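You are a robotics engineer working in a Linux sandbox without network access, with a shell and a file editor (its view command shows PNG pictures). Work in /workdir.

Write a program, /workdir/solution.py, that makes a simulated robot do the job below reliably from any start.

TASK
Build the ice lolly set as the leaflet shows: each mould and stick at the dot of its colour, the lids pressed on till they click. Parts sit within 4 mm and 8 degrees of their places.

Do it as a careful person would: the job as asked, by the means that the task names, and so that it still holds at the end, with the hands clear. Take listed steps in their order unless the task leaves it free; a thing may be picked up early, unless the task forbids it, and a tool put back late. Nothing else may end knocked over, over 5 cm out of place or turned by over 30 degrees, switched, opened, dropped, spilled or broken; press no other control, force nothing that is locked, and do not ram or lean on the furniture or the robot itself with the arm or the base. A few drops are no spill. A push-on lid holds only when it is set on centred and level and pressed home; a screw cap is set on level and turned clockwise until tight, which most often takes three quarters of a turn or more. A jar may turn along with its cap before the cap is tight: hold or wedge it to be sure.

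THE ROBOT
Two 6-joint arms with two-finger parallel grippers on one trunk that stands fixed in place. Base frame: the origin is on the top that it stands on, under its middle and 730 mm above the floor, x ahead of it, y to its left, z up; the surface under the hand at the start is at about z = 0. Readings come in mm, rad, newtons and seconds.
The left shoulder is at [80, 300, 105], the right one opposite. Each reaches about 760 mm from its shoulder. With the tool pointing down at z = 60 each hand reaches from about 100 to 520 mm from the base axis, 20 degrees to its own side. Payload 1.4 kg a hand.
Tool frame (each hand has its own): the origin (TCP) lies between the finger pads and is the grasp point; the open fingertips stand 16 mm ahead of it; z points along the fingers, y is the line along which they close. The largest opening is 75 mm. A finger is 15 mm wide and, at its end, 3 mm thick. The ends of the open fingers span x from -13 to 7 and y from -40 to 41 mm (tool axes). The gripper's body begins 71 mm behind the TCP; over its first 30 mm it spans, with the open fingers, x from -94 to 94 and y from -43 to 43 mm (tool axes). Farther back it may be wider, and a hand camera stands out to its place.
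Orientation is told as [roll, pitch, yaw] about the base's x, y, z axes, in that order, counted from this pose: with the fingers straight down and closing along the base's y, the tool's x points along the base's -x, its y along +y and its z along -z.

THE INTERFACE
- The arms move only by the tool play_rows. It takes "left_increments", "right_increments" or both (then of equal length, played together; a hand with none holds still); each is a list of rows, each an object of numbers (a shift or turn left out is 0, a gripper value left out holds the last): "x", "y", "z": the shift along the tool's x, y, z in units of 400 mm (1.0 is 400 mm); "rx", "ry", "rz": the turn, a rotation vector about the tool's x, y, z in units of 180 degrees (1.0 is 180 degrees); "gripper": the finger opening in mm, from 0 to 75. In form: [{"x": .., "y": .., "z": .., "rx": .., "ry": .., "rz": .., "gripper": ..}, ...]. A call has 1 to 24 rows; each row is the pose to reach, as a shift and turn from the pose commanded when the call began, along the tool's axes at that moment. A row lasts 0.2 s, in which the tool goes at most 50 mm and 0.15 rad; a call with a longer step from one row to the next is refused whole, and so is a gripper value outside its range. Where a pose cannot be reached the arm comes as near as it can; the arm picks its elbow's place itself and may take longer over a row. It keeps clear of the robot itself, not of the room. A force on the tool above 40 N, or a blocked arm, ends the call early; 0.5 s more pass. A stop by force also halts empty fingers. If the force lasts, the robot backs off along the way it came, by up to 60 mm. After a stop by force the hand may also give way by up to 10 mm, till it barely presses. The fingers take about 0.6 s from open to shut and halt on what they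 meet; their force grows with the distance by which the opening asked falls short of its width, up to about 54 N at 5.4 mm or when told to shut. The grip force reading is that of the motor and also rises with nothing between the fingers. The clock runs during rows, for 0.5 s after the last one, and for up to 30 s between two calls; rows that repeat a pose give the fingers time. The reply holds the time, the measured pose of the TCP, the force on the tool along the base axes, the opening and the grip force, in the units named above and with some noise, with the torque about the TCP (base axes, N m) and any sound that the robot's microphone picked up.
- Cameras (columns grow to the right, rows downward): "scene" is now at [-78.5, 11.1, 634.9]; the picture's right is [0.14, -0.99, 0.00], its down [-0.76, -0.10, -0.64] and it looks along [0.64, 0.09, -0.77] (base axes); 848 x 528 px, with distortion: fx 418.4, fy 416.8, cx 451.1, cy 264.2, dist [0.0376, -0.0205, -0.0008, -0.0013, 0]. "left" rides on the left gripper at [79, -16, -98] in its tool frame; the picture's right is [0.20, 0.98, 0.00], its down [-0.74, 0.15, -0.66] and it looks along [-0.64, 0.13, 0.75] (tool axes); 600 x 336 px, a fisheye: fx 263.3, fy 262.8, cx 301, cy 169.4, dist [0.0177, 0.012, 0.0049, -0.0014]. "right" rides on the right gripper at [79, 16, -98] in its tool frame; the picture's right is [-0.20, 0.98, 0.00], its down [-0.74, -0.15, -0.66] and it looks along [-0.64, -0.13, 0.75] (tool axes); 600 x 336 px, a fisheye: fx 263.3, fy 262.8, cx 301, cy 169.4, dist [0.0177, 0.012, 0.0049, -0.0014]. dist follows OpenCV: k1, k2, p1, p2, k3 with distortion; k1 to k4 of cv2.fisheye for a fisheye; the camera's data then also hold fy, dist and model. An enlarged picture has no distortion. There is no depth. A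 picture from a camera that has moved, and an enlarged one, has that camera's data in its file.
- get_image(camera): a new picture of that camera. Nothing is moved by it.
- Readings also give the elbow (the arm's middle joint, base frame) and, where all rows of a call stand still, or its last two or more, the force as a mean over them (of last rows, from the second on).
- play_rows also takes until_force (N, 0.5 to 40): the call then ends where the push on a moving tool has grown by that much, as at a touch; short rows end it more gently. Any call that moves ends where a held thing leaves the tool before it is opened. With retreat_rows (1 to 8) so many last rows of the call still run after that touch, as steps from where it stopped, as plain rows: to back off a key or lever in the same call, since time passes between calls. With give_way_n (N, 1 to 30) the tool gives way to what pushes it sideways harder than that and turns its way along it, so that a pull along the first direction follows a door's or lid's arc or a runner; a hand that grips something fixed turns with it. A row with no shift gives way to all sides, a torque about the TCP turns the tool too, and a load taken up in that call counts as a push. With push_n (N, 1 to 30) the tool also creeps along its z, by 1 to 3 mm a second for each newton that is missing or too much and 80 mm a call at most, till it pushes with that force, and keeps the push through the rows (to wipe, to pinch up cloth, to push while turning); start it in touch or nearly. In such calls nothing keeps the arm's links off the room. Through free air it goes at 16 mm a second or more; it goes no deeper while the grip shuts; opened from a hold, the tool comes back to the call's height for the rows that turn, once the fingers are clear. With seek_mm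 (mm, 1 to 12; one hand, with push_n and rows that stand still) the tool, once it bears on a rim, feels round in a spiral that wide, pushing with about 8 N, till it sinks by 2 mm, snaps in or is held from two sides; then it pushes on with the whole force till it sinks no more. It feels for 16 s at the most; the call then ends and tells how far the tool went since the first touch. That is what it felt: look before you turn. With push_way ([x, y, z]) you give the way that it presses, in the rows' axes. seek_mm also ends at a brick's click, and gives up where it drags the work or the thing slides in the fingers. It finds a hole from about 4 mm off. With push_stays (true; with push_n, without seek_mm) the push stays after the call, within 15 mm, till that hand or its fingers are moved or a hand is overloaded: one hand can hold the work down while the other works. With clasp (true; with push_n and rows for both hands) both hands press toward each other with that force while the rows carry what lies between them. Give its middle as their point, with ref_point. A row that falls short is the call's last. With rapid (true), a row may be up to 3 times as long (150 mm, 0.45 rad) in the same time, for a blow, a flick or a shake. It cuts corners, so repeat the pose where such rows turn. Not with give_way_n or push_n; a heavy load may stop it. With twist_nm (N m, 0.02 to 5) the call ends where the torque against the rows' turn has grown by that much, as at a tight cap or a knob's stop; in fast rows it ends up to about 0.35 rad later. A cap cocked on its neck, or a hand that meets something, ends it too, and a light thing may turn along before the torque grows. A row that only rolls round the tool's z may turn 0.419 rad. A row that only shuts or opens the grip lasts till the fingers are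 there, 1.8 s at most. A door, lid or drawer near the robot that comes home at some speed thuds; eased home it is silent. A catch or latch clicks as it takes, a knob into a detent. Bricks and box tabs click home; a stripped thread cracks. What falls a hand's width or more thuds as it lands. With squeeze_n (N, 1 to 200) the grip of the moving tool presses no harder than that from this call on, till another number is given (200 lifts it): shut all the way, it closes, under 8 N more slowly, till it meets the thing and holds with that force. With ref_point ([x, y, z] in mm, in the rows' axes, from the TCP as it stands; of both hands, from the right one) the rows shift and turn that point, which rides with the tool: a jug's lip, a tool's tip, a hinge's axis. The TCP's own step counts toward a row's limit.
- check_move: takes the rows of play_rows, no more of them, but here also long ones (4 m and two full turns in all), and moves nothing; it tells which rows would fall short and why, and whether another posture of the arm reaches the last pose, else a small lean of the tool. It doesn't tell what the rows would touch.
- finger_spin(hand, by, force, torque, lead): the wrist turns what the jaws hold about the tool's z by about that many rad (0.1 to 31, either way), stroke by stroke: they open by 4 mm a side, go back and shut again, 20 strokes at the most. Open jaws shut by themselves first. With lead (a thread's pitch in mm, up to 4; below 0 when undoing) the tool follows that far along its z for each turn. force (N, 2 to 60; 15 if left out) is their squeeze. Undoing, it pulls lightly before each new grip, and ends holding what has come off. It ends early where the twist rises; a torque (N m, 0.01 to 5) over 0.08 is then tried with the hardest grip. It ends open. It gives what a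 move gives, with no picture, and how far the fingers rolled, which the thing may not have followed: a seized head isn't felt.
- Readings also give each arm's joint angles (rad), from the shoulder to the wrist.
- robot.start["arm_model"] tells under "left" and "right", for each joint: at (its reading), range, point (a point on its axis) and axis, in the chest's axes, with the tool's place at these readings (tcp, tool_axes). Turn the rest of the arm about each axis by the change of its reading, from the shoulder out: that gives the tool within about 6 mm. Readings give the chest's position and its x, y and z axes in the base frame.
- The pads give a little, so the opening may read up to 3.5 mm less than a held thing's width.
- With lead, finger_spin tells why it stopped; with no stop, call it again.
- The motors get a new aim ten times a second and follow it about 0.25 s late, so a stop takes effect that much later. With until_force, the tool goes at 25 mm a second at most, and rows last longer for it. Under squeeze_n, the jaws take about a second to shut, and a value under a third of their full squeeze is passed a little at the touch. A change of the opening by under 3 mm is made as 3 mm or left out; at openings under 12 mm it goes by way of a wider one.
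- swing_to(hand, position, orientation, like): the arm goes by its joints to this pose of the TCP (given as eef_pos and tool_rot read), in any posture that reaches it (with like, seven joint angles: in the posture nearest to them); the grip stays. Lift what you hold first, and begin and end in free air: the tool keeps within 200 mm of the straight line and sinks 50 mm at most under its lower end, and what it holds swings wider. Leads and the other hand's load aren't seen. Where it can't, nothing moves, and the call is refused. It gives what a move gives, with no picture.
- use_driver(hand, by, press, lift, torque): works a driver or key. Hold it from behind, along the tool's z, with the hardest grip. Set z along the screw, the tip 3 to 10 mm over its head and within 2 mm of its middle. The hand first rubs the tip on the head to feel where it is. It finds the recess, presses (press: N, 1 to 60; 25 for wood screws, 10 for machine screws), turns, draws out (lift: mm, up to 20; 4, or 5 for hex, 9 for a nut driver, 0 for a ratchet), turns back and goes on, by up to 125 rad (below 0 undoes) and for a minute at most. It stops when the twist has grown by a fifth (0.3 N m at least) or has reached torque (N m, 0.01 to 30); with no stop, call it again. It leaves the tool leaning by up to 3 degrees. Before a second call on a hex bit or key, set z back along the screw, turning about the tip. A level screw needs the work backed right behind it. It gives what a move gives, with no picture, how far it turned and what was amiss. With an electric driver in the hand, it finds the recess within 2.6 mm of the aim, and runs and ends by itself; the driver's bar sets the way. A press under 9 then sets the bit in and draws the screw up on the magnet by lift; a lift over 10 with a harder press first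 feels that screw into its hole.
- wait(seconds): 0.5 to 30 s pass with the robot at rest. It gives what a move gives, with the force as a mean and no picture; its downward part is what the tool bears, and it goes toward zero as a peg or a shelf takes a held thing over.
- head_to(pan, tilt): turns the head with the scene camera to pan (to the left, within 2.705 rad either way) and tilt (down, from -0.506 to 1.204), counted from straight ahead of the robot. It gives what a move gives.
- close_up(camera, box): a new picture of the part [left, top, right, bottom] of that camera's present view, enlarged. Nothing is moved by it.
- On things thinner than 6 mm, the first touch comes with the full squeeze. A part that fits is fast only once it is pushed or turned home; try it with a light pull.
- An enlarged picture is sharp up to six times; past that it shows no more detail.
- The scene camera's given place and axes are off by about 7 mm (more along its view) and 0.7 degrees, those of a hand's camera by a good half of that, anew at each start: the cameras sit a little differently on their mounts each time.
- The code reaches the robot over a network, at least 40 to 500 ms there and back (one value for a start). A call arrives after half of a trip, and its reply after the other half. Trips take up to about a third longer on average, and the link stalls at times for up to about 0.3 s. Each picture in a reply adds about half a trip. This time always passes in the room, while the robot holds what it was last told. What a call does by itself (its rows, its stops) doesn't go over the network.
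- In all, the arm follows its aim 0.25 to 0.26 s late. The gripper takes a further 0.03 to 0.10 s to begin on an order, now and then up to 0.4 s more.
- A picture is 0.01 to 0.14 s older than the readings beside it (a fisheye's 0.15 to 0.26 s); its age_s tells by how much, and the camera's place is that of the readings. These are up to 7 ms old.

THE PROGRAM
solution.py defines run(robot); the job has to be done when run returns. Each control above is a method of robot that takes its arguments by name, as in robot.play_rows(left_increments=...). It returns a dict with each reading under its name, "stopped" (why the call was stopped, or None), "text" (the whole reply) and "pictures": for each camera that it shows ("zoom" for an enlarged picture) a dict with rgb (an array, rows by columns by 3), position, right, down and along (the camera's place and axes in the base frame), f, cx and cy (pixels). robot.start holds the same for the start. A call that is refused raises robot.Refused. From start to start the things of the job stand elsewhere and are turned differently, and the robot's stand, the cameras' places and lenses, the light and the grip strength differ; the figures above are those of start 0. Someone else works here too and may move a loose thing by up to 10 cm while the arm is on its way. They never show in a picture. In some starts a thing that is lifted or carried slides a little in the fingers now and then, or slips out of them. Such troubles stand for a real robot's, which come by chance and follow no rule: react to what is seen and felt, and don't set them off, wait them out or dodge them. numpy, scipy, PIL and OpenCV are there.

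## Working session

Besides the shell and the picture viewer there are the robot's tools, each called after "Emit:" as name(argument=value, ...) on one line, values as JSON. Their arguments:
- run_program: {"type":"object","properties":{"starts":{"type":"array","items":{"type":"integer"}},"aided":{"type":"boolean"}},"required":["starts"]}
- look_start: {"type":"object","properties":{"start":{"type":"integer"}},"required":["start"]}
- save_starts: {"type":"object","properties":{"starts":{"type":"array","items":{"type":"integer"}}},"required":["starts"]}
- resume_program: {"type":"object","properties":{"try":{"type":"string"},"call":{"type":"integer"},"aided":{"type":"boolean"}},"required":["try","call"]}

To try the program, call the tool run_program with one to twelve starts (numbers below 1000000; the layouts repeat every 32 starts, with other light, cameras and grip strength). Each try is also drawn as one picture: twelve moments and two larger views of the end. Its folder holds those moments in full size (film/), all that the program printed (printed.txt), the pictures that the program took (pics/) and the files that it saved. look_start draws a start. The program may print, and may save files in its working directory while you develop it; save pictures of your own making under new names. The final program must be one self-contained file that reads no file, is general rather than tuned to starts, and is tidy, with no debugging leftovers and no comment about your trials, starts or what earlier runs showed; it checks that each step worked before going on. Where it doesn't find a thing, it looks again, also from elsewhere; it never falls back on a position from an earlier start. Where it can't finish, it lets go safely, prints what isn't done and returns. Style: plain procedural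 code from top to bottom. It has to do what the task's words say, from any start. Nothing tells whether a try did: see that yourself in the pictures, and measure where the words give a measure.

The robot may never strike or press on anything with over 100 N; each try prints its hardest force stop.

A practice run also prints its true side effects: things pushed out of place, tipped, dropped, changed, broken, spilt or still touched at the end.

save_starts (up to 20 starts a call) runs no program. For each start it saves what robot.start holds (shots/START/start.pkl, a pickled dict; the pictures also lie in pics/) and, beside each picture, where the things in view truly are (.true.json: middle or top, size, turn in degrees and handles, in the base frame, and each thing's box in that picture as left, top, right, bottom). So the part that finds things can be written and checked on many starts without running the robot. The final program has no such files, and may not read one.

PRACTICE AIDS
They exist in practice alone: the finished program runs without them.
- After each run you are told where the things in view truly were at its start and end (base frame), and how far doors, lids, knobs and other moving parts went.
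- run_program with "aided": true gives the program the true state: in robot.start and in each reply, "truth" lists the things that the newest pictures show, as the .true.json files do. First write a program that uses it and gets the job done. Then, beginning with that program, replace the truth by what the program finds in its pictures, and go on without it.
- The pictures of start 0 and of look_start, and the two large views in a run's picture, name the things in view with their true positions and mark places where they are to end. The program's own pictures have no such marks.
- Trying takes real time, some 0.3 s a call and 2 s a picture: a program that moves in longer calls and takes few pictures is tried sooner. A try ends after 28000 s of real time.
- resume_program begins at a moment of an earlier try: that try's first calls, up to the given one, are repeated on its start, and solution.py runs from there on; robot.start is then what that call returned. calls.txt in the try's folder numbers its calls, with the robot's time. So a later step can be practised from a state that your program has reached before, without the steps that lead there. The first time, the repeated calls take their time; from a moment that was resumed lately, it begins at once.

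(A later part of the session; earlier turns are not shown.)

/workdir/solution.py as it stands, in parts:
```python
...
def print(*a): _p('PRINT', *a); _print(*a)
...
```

```bash
cd /workdir; cat src/p1*.py src/p3*.py
```

```text
"""Builds the ice lolly set: end frames, deck, moulds, lids, sticks and filler, in the leaflet's order.

Every thing has a small shape model whose edges are fitted to the pictures. The stand's base also
serves to calibrate the scene camera and both arms. Lengths are in mm, angles in rad, and a pose is
a 4 x 4 matrix in the robot's base frame.
"""
from contextlib import suppress
from itertools import product
from types import SimpleNamespace as Record

import cv2
import numpy as np
from numpy.linalg import inv, norm
from scipy.optimize import least_squares

# ---------------------------------------------------------------- poses

DEG = np.pi / 180
X, Y, Z = np.eye(3)


def pose(place=(0, 0, 0), turn=(0, 0, 0)):
    """The pose at this place, turned by this rotation vector."""
    out = np.eye(4)
    out[:3, :3] = cv2.Rodrigues(np.array(turn, float))[0]
    out[:3, 3] = place
    return out


def spin(axis, angle):
    """The turn about an axis; for many angles, many turns."""
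    cross = np.zeros((4, 4))
    cross[:3, :3] = np.cross(np.eye(3), axis)
    angle = np.asarray(angle, float)[..., None, None]
    return np.eye(4) + np.sin(angle) * cross + (1 - np.cos(angle)) * (cross @ cross)


def slide(axis, distance):
    """The shift along an axis; for many distances, many shifts."""
    return np.eye(4) + np.asarray(distance, float)[..., None, None] * (pose(axis) - np.eye(4))


def raised(T, height):
    return slide(Z, height) @ T


def turn_of(T):
    """The rotation vector of a pose."""
    return cv2.Rodrigues(np.ascontiguousarray(T[:3, :3]))[0].ravel()


def carry(T, points):
    return np.asarray(points, float) @ T[:3, :3].T + T[:3, 3]


def placed(T, balls):
    """Balls (x, y, z, radius) carried to a pose, or to each of many."""
    places = balls[:, :3] @ np.swapaxes(T[..., :3, :3], -1, -2) + T[..., None, :3, 3]
    return np.concatenate([places, np.broadcast_to(balls[:, 3:], places.shape[:-1] + (1,))], -1)


def unit(v):
    return v / (norm(v, axis=-1, keepdims=True) + 1e-12)


def nudge(frame, step):
    """The motion that shifts and turns by the six numbers of step, along the axes of frame."""
    return frame @ pose(step[:3], step[3:]) @ inv(frame)


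def offset(frame, motion):
    """The six numbers of a motion along the axes of frame: the inverse of nudge."""
    local = inv(frame) @ motion @ frame
    return np.r_[local[:3, 3], turn_of(local)]


def blend(A, B, share):
    """The pose at this share of the straight way from A to B."""
    out = A @ pose(turn=turn_of(inv(A) @ B) * share)
    out[:3, 3] = A[:3, 3] + (B[:3, 3] - A[:3, 3]) * share
    return out


def gap_between(A, B):
    """Distance and angle between two poses."""
    return norm(A[:3, 3] - B[:3, 3]), norm(turn_of(inv(A) @ B))


def heading(v):
    return np.arctan2(v[..., 1], v[..., 0])


def spread(shift, rise, tilt, yaw):
    """How far a pose may be off: sideways and up in mm, in tilt and yaw in degrees."""
    return np.array([shift, shift, rise, tilt * DEG, tilt * DEG, yaw * DEG])


# ---------------------------------------------------------------- the arms

SIDE = {"left": 1, "right": -1}
FINGERS_DOWN = spin(Y, np.pi)
# Joints here: shoulder yaw, shoulder pitch, elbow, wrist pitch, wrist swing, wrist roll.
JOINT_AXES = np.array([Z, Y, Y, Y, X, Z])
JOINT_PLACES = [pose((60, 0, 105)), pose((20, 0, 0)), pose((0, 0, 264), -Y * np.pi / 2),
                pose((245, 0, 60), -Y * np.pi / 2), pose((0, 0, -74)), pose()]
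TOOL_PLACE = pose((-44, 0, -166.3), Y * np.pi)
JOINT_LOW = np.array([-2.0, -1.2, 0.45, -1.535, -1.4, -2.059])
JOINT_HIGH = np.array([2.0, 2.059, 2.7, 1.535, 1.4, 2.059])
STIFFNESS = np.array([80, 80, 80, 10, 10, 10.0])                  # N m a rad
PLAY = np.array([0.14, 0.03, 0.02, 0.04, 0.08, 0.05]) * DEG       # how far a link trails its motor
SAG = np.array([0, 0.05, 0.05, 0.35, 0.5, 0]) * DEG               # its bend for each N m of weight
FRICTION = np.array([0.25, 0.2, 0.15, 0.44, 0.5, 0.36]) * DEG     # how far a motor trails its command,
DRAG = np.array([0, 0.072, 0.068, 0.1, 0.1, 0]) * DEG             # and how much farther for each N m of weight
GUARDED = np.array([(-47, 0, -48, 85), (87, 0, -111, 38), (0, 0, 0, 25.0)])     # balls round the hand
LINK_MASSES = [(1, 1.2, (0, 0, 132)), (2, 1.0, (130, 0, 55)), (3, 0.45, (20, 0, -60)), (4, 0.4, (0, 0, -20)),
               (5, 0.6, (0, 0, -80))]


def link_poses(q, hand):
    """The poses of the six links and of the tool; q may hold many postures."""
    T, links = pose(Y * 300 * SIDE[hand]), []
    for k in range(6):
        T = T @ JOINT_PLACES[k] @ spin(JOINT_AXES[k], q[..., k])
        links.append(T)
    return np.stack(links + [T @ TOOL_PLACE], -3)


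def tool_pose(q, hand):
    return link_poses(q, hand)[..., 6, :, :]


def joints_for(T, hand):
    """The joint angles that put the tool at T; out of reach, the elbow's lies beyond its range."""
    wrist = T @ inv(TOOL_PLACE)
    place = wrist[..., :3, 3] - JOINT_PLACES[0][:3, 3] - Y * 300 * SIDE[hand]
    yaw = heading(place)
    M = spin(Z, -yaw) @ wrist
    pitch = np.arctan2(M[..., 0, 2], M[..., 2, 2])
    out, up = norm(place[..., :2], axis=-1) - 20 + 74 * np.sin(pitch), place[..., 2] + 74 * np.cos(pitch)
    forearm = np.hypot(245, 60)
    cosine = (out ** 2 + up ** 2 - 264 ** 2 - forearm ** 2) / (2 * 264 * forearm)
    bend = np.arccos(np.clip(cosine, -1, 1))
    shoulder = np.arctan2(out, up) - np.arctan2(forearm * np.sin(bend), 264 + forearm * np.cos(bend))
    elbow = bend + np.arctan2(60, 245) - np.maximum(cosine - 1, 0)
    return np.stack([yaw, shoulder, elbow, (pitch - shoulder - elbow) % (2 * np.pi) - np.pi,
                     np.arcsin(np.clip(-M[..., 1, 2], -1, 1)), np.arctan2(M[..., 1, 0], M[..., 1, 1])], -1)


def joint_room(q):
    """How far the joints are from their nearest end."""
    return np.minimum(q - JOINT_LOW, JOINT_HIGH - q).min(-1)


def body_room(q):
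    """How far the hand is from where the robot halts it, short of its own shoulder and upper arm, or the wrist from
    the shoulder's upright axis, beyond which the arm turns over."""
    links = link_poses(q, "left")
    gaps = [(inv(links[..., 0, :, :]) @ links[..., 5, :, :])[..., 0, 3] - 10]
    for k, low, high, radius in ((0, -105, -26, 66), (1, 0, 264, 30)):
        balls = placed(inv(links[..., k, :, :]) @ links[..., 6, :, :], GUARDED)
        balls[..., 2] -= np.clip(balls[..., 2], low, high)
        gaps.append((norm(balls[..., :3], axis=-1) - balls[..., 3] - radius).min(-1))
    return np.min(gaps, 0)


def room_at(q):
    """How far the arm can go on from this posture, in rad."""
    return np.minimum(joint_room(q), body_room(q) / 150)


def joint_torques(links, point, force):
    """The torques (N m) that a force at a point gives about the six joints."""
    axes = np.einsum("jab,jb->ja", links[:6, :3, :3], JOINT_AXES)
    return (np.cross(point - links[:6, :3, 3], force) * axes).sum(1) / 1000


def weight_torques(q, hand):
    links = link_poses(q, hand)
    return sum(joint_torques(links, carry(links[k], at), -9.81 * mass * Z) * (np.arange(6) <= k)
               for k, mass, at in LINK_MASSES)


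def sag_at(q, hand):
    return SAG * weight_torques(q, hand)


def link_angles(arm, T):
    """The angles at which the links truly stand when the tool is at T."""
    return joints_for(inv(arm.fix) @ T, arm.hand)


def motor_angles(arm, angles):
    """The readings at which the links stand at these angles, apart from the joints' play."""
    return angles - arm.zero - sag_at(angles, arm.hand)


def note_tool(arm, read):
    """Takes in a reading of the tool's pose, and works out where the arm truly is."""
    q = joints_for(read, arm.hand)
    arm.trail = np.clip(arm.trail - (q - arm.q), -PLAY, PLAY)
    arm.q = q
    arm.angles = q + arm.zero + arm.trail + sag_at(q, arm.hand)
    arm.T = arm.fix @ tool_pose(arm.angles, arm.hand)
    if arm.held is not None:
        arm.held.T = arm.T @ arm.grasp


def read_tool(reply, hand):
    roll, pitch, yaw = reply[hand + "_tool_rot"]
    return pose(reply[hand + "_eef_pos"], Z * yaw) @ spin(Y, pitch) @ spin(X, roll) @ FINGERS_DOWN


def camera_pose(picture):
    u, _, v = np.linalg.svd(np.array([picture["right"], picture["down"], picture["along"]]).T)
    out = pose(picture["position"])
    out[:3, :3] = u @ v
    return out


def new_arm(start, hand):
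    read = read_tool(start, hand)
    q, mount = joints_for(read, hand), inv(read) @ camera_pose(start["pictures"][hand])
    return Record(hand=hand, q=q, angles=q, command=q, T=read, opening=start[hand + "_opening"], zero=np.zeros(6),
                  trail=np.zeros(6), bias=np.zeros(6), stand=np.eye(4), fix=np.eye(4), told_mount=mount, mount=mount,
                  doubt=30, astray=False, held=None, grasp=None, width=0)


def leaning(place, yaw, tilt):
    """The tool at a place, its fingers leaning by tilt toward the heading yaw, the camera behind."""
    return pose(place, Z * yaw) @ spin(Y, -tilt) @ FINGERS_DOWN


def finger_shape(side):
    """A wedge whose pad lies at y = 0. Its sections: z, how far back it reaches along x, its thickness."""
    sections = [(-70, -96, 26), (-50, -96, 24), (-40, -66, 19), (-26, -46, 13), (-12, -31, 7), (-3, -22, 5),
                (5, -14, 4), (11, -8, 3.5), (16, -3, 3)]
    boxes = [(low[0], high[0], 7 - (low[1] + high[1]) / 2, low[2], 3.5 + (low[1] + high[1]) / 4, side * low[2] / 2)
             for low, high in zip(sections, sections[1:])]
    rings = [square(z, 9 - back, thick + 1, ((7 + back) / 2, side * thick / 2)) for z, back, thick in sections]
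    return shape(boxes, [loft(rings)])


for _side in (1, -1):
    SHAPES["finger", _side] = finger_shape(_side)
    SHAPES["palm", _side] = shape([(-89, -63, 102, 86, -44, 0), (-109, -85, 24, 32, -82, 0), (-200, -88, 60, 60, -43, 0),
                                   (-126, -110, 100, 16, 30, -10 * _side), (-127, -95, 31, 31, 87, -17 * _side)])
SHAPES["wrist"] = shape([(-106, -40, 130, 64, 34, 0), (-45, 35, 76, 85)])
SHAPES["forearm"] = shape([(20, 100, 300, 80, 120, 0)])
SHAPES["upper arm"] = shape([(0, 300, 66, 86)])


def hand_parts(arm, tool, opening):
    fingers = [thing(("finger", side), T=tool @ slide(Y, side * opening / 2)) for side in (1, -1)]
    return fingers + [thing(("palm", SIDE[arm.hand]), T=tool)]


def arm_parts(arm, links, opening):
    """The arm's parts as things, from the fingers up; links may hold many postures."""
    limbs = [thing(kind, T=links[..., k, :, :]) for k, kind in ((3, "wrist"), (2, "forearm"), (1, "upper arm"))]
    return hand_parts(arm, links[..., 6, :, :], opening) + limbs


def parts_now(arm):
    return arm_parts(arm, arm.fix @ link_poses(arm.angles, arm.hand), arm.opening)
```

```bash
cd /workdir; cat src/p7*.py; cat src/p*.py > solution.py; python3 -m pyflakes solution.py; awk 'length>130' solution.py | wc -l; grep -n -i "start \|trial\|debug\|open(" solution.py | grep "#" | head
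```

```text
# ---------------------------------------------------------------- planning

STANDOFF, SPARE = 45, 12      # how far off the fingers wait, and how much wider than a part they open
# A grip: the tool's pose in the part's axes and the width that it holds; the same as the fingers come to the part.
GRIP = [("tool", float, (4, 4)), ("width", float), ("coming", float, (4, 4)), ("opening", float), ("cost", float)]


def seated(job, kind, x=None):
    return [item for item in job.parts if item.kind == kind and item.seat is not None and x in (None, item.seat)]


def hosts_of(job, kind, x):
    return seated(job, KINDS[kind].host, x if kind in ("lid", "stick") else None)


def drawn_pose(job, kind, x):
    """Where the leaflet shows a part of this kind, x along the base."""
    return job.base.T @ pose((x, 0, KINDS[kind].level))


def seat_pose(job, kind, x):
    """As drawn, but over the mouth of what takes the part, which has some play of its own."""
    shifts = []
    for host in hosts_of(job, kind, x):
        mouth = Z * host.shape.half[2] * (1 if host.kind == "deck" else 2)
        shifts.append(carry(host.T, mouth) - carry(drawn_pose(job, host.kind, host.seat), mouth))
    return pose(np.mean(shifts or [np.zeros(3)], 0) * (1, 1, 0)) @ drawn_pose(job, kind, x)


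def grips_of(job, kind, count=2000, skew=0.0):
    """Ways to hold a part, drawn by lot. Where the fingers come askew, it turns into line as they shut."""
    grips, holds = np.recarray(count, GRIP), KINDS[kind].holds
    rank = job.random.integers(len(holds), size=count)
    places, lines, grips.width = (np.array(column, float)[rank] for column in zip(*holds))
    y = lines * job.random.choice((-1, 1), (count, 1))
    z = unit(np.cross(y, np.where(np.abs(y[:, 2:]) < 0.9, Z, X)))
    frames = np.tile(UPRIGHT, (count, 1, 1))
    frames[:, :3] = np.stack([np.cross(y, z), y, z, places], 2)
    pitch, short = job.random.uniform((-np.pi, 2), (np.pi, 13), (count, 2)).T
    roll, yaw = job.random.uniform(-skew, skew, (2, count)) * job.random.integers(2, size=(2, count))
    tools, askew = spin(Y, pitch) @ slide(X, 2) @ slide(Z, -short), np.hypot(roll, yaw)
    grips.tool, grips.coming = frames @ tools, frames @ spin(Z, yaw) @ spin(X, roll) @ tools
    grips.opening = np.minimum(grips.width / np.cos(askew) + 20 * np.tan(askew) + SPARE, 75)
    grips.cost = 0.6 * rank / len(holds) + 0.02 * short + 0.15 * np.maximum(short - 10, 0) + (askew / (13 * DEG)) ** 2
    if kind == "stick":     # held by its flat faces, it has no give and binds easily
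        grips.cost += 3 * (grips.width < 11)
    if kind == "lid":       # held by its long sides, it tips easily
        grips.cost += 0.8 * (grips.width < 40)
    return grips


def gap_cost(gaps):
    return np.where(gaps > 0.5, 2 * np.exp(-np.maximum(gaps, 0) / 5), np.inf)


def above(arm, T, height, straight=0):
    """The tool this far over T. Higher than straight, it leans outward as far as the wrist needs."""
    T = raised(T, height)
    for _ in range(4 if height > straight else 0):
        q = link_angles(arm, T) - arm.zero
        lean = 0.7 * np.clip(q[..., 3] - JOINT_HIGH[3] + 0.1, 0, 0.1)
        T[..., :3, :3] = (spin(Z, q[..., 0]) @ spin(Y, -lean) @ spin(Z, -q[..., 0]) @ T)[..., :3, :3]
    return T


def awkwardness(arm, tools, openings, depth, things, item=None, margin=0):
    """For each pose, how tight it is for the joints and among things to come down to it, the last depth mm straight."""
    costs = np.full(len(tools), np.inf)
    things = things + [thing("upper arm", T=link_poses(PARKED, hand)[1]) for hand in SIDE if hand != arm.hand]
    reached = np.flatnonzero((joint_room(link_angles(arm, tools) - arm.zero) > 0.04) & (tools[:, 2, 2] < 0))
    for some in np.array_split(reached, len(reached) // 400 + 1):
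        ways = link_angles(arm, np.stack([above(arm, tools[some], height, depth)
                                          for height in sorted({0, 14, 30, STANDOFF, depth})], 1))
        room, stretch = room_at(ways - arm.zero).min(1), np.maximum(1.1 - ways[..., 2].min(1), 0)
        costs[some] = np.where(room > 0.04 + 0.01 * margin, 0.08 / np.maximum(room, 0.04), np.inf)
        costs[some] += 0.3 * ways[:, 0, 4] ** 2 + 5 * stretch ** 2
        for heights in (slice(1), slice(1, None)):
            ways, some = ways[np.isfinite(costs[some])], some[np.isfinite(costs[some])]
            balls = arm_balls(arm, ways[:, heights], openings[some, None])
            gaps = clearance(balls, things, 25).min(1)
            if item is not None:
                gaps = np.minimum(gaps, 4 * clearance(balls, [item], 9).min(1) - 2)
            costs[some] += gap_cost(gaps - margin) / balls.shape[1]
    return costs


def lift_for(job, item):
    """How far the item has to go straight up to be free."""
    others = [other for other in everything(job) if other is not item and other.kind != "leaflet"]
    free = [height for height in (8, 18, 42) if clearance(balls_of(thing(item.kind, T=raised(item.T, height))), others) > 2]
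    return min(free, default=KINDS[item.kind].depth + 12)


def best_few(costs, count):
    order = np.argsort(costs)[:count]
    return order[np.isfinite(costs[order])]


def picks_for(job, arm, item, grips):
    """Those of the grips with which the arm can pick the item up, the easiest first."""
    tools, stretch = item.T @ grips.coming, norm(middle_of(item)[:2] - (60, 300 * SIDE[arm.hand])) / 560
    grips.cost += awkwardness(arm, tools, grips.opening, lift_for(job, item), obstacles(job, item), item)
    grips.cost += stretch ** 4 + 0.5 * (1 + tools[:, 2, 2]) + job.random.uniform(0, 0.5, len(grips)) * job.failures
    return grips[best_few(grips.cost, 1000)]


def seat_costs(job, arm, item, x, grips, margin=1.5):
    """For each grip, the cost of seating the part with it, and the pose of the part that is best for that."""
    goals = seat_pose(job, item.kind, x) @ KINDS[item.kind].same
    costs = np.array([awkwardness(arm, goal @ grips.tool, grips.width + 9, KINDS[item.kind].depth + 20,
                                  obstacles(job, item), thing(item.kind, T=goal), margin) for goal in goals])
    # With the fingers too steep or too flat, the wrist gives way under a push.
    tilts = np.arccos(np.clip(-(goals[:, None] @ grips.tool)[..., 2, 2], -1, 1))
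    costs += (6 if item.kind == "lid" else 1) * (tilts - 15 * DEG) ** 2
    return costs.min(0), goals[costs.argmin(0)]


def meeting(job, item, giver, taker, given, taken):
    """The cost and the part's pose for passing it in mid air from one grip to another."""
    count = 3000
    poses = (spin(Z, job.random.uniform(-np.pi, np.pi, count)) @ spin(Y, np.arccos(job.random.uniform(-1, 1, count)))
             @ spin(Z, job.random.uniform(-np.pi, np.pi, count)))
    poses[:, :3, 3] = job.random.uniform((280, -60, 190), (420, 60, 300), (count, 3)) - poses[:, :3, :3] @ item.shape.middle
    ways = [link_angles(arm, poses[:, None] @ grip.tool @ slide(Z, [0, -STANDOFF]))
            for arm, grip in ((giver, given), (taker, taken))]
    room = np.minimum(room_at(ways[0]), room_at(ways[1])).min(1)
    costs = np.where(room > 0.1, 0.15 / np.maximum(room, 0.1) + poses[:, 2, 3] / 400, np.inf)
    for k in np.argsort(costs)[:10]:
        if np.isfinite(costs[k]):
            balls = [arm_balls(arm, way[k], 60) for arm, way in zip((giver, taker), ways)]
            apart = [clearance(one[0], arm_parts(arm, arm.fix @ link_poses(way[k, 0], arm.hand), 60)[3:])
                     for one, arm, way in zip(balls, (taker, giver), ways[::-1])]
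            if min(apart + [clearance(one, obstacles(job, item)).min() for one in balls]) > 30:
                return costs[k], poses[k]
    return np.inf, None


def plan_passing(job, item, x, giver, firsts):
    """Plans for passing the item from one of these grips to the other hand, which seats it."""
    taker, seconds, pairs = other_arm(job, giver), grips_of(job, item.kind), []
    seconds.cost += seat_costs(job, taker, item, x, seconds)[0]
    seconds = seconds[best_few(seconds.cost, 100)]
    balls = [balls_of(part) for part in hand_parts(taker, seconds.tool, seconds.opening)]
    for first in firsts:
        hand = hand_parts(giver, first.tool, first.width + SPARE)
        gaps = np.minimum(clearance(np.concatenate(balls, -2), hand), clearance(balls[2], hand) - 15)
        costs = first.cost + seconds.cost + 2 * gap_cost((gaps - 3) / 2)
        pairs += [(costs[k], first, seconds[k]) for k in best_few(costs, 2)]
    plans = []
    for cost, first, second in sorted(pairs, key=lambda pair: pair[0])[:40]:
        more, T = meeting(job, item, giver, taker, first, second)
        if T is not None:
            plans.append(Record(cost=cost + more, item=item, x=x, arm=giver, grip=first, meeting=T, second=second))
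        if len(plans) == 4:
            break
    return plans


def cheapest(plans):
    return min(plans, key=lambda plan: plan.cost, default=Record(cost=np.inf))


def plan_for(job, item, x, thorough):
    """The cheapest way to bring the item to its seat: by one hand or, if thorough, also by both or by way of the table."""
    plans = []
    for count, skew in [(2000, 0), (40000, 24 * DEG)][:1 + thorough]:
        for arm in job.arms.values():
            picks = picks_for(job, arm, item, grips_of(job, item.kind, count, skew * (not in_holder(item))))
            costs = picks.cost + seat_costs(job, arm, item, x, picks)[0]
            options = [(costs[k], picks[k], x) for k in best_few(costs, 1)]
            if thorough and len(picks):
                options.append((picks[0].cost + 6.5 + 3 * item.shifts, picks[0], None))
                plans += plan_passing(job, item, x, arm, picks[:100])
            plans += [Record(cost=cost, item=item, x=goal, arm=arm, grip=grip, meeting=None) for cost, grip, goal in options]
        if cheapest(plans).cost < 6:
            break
    return cheapest(plans)


def empty_holders(job):
    """The poses in which a stick would stand in the holders that are free."""
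    poses = [tray.T @ slide(X, HOLDER_PITCH * k) for tray in stick_trays(job) for k in range(-2, 3)]
    return [T for T in poses if not any(in_holder(item) and gap_between(item.T, T)[0] < 20 for item in job.parts)]


def plan_by_holder(job, item, x, arm, grips):
    """The cheapest plan for standing a stick in an empty holder, where a new grip can take it on to its seat."""
    lying, plans = item.T, []
    for T in empty_holders(job) if item.kind == "stick" else ():
        item.T = T
        onward = min(plan_for(job, item, x, False).cost, 7) + item.shifts
        for goal in T @ KINDS["stick"].same:
            costs = grips.cost + awkwardness(arm, goal @ grips.tool, grips.width + 9, HOLDER + 20, obstacles(job, item), item)
            plans += [Record(cost=costs[k] / 2 + onward, item=item, x=None, arm=arm, grip=grips[k], meeting=None, holder=goal)
                      for k in best_few(costs, 1)]
    item.T = lying
    return cheapest(plans)


def plan_dragging(job, item, count=10000):
    """Plans for drawing the item over the table, under the shut fingers, to where it is easy to pick up."""
    yaw, tilt, swing, way, far = job.random.uniform((-np.pi, -0.9, -0.6, -np.pi, 30), (np.pi, 0.9, 0.6, np.pi, 120), (count, 5)).T
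    tools = spin(Z, yaw) @ spin(Y, tilt) @ spin(X, swing) @ FINGERS_DOWN
    tips = placed(tools, np.c_[square(16, 10, 6, (2, 0)), np.zeros(4)])[..., :3]
    tools[:, :3, 3] = np.r_[middle_of(item)[:2], corners_of(item)[:, 2].max()] - tips[np.arange(count), tips[..., 2].argmin(1)]
    shifts = np.array([spin(Z, way) @ slide(X, share * far) @ spin(Z, -way) for share in (0, 0.25, 0.5, 0.75, 1)])
    things, lying, plans = obstacles(job, item), item.T, []
    free = clearance(placed(raised(shifts @ lying, 4), item.shape.balls), things)
    wedged = (item.kind == "lid") & (np.abs(tools[:, :3, 1] @ lying[:3, 0]) > 0.55)     # along its slot, they would stick in it
    for arm in job.arms.values():
        costs, ends = np.where((free[1:].min(0) > min(free[0, 0], 2)) & ~wedged, -far / 100, np.inf), shifts[-1] @ lying
        for shift in shifts[::2]:
            some = np.isfinite(costs)
            costs[some] += awkwardness(arm, shift[some] @ tools[some], np.zeros(some.sum()), 8, things) / 3
        for k in [k for k in best_few(costs, 40) if allowed(job, arm, raised(tools[k], -15))][:10]:
            item.T = ends[k]
            after = min(picks_for(job, one, item, grips_of(job, item.kind)).cost.min(initial=8) for one in job.arms.values())
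            plans.append(Record(cost=7 + (costs[k] + after) / 2, item=item, arm=arm, touch=inv(lying) @ tools[k],
                                shift=shifts[-1, k]))
        item.T = lying
    return plans


def choose(job, seats):
    """The plan for the first of the seats that is easy to fill, else for the easiest."""
    wanted = [(item, x) for kind, colour, x in seats for item in loose_parts(job) if (item.kind, item.colour) == (kind, colour)]
    plans = []
    for thorough in (False, True):
        for item, x in wanted:
            plans.append(plan_for(job, item, x, thorough))
            if in_holder(item) and plans[-1].cost > 4:
                plans += [plan_by_holder(job, item, x, arm, picks_for(job, arm, item, grips_of(job, "stick", 6000)))
                          for arm in job.arms.values()]
            if cheapest(plans).cost < (7 if thorough else 4):
                return cheapest(plans)
    if wanted and cheapest(plans).cost > 12.5 - job.failures:
        park_both(job)
        plans += plan_dragging(job, wanted[job.failures % len(wanted)][0])
    if cheapest(plans).cost == np.inf:
        raise Stuck(f"no {seats[0][0]} can be taken hold of")
    return cheapest(plans)
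0
python3.13: No module named pyflakes
```

```bash
cd /workdir; cat src/p*.py > solution.py; cp solution.py tmp/solution_066.py; python3 -c "import solution; print('ok')"
```

```text
ok
```

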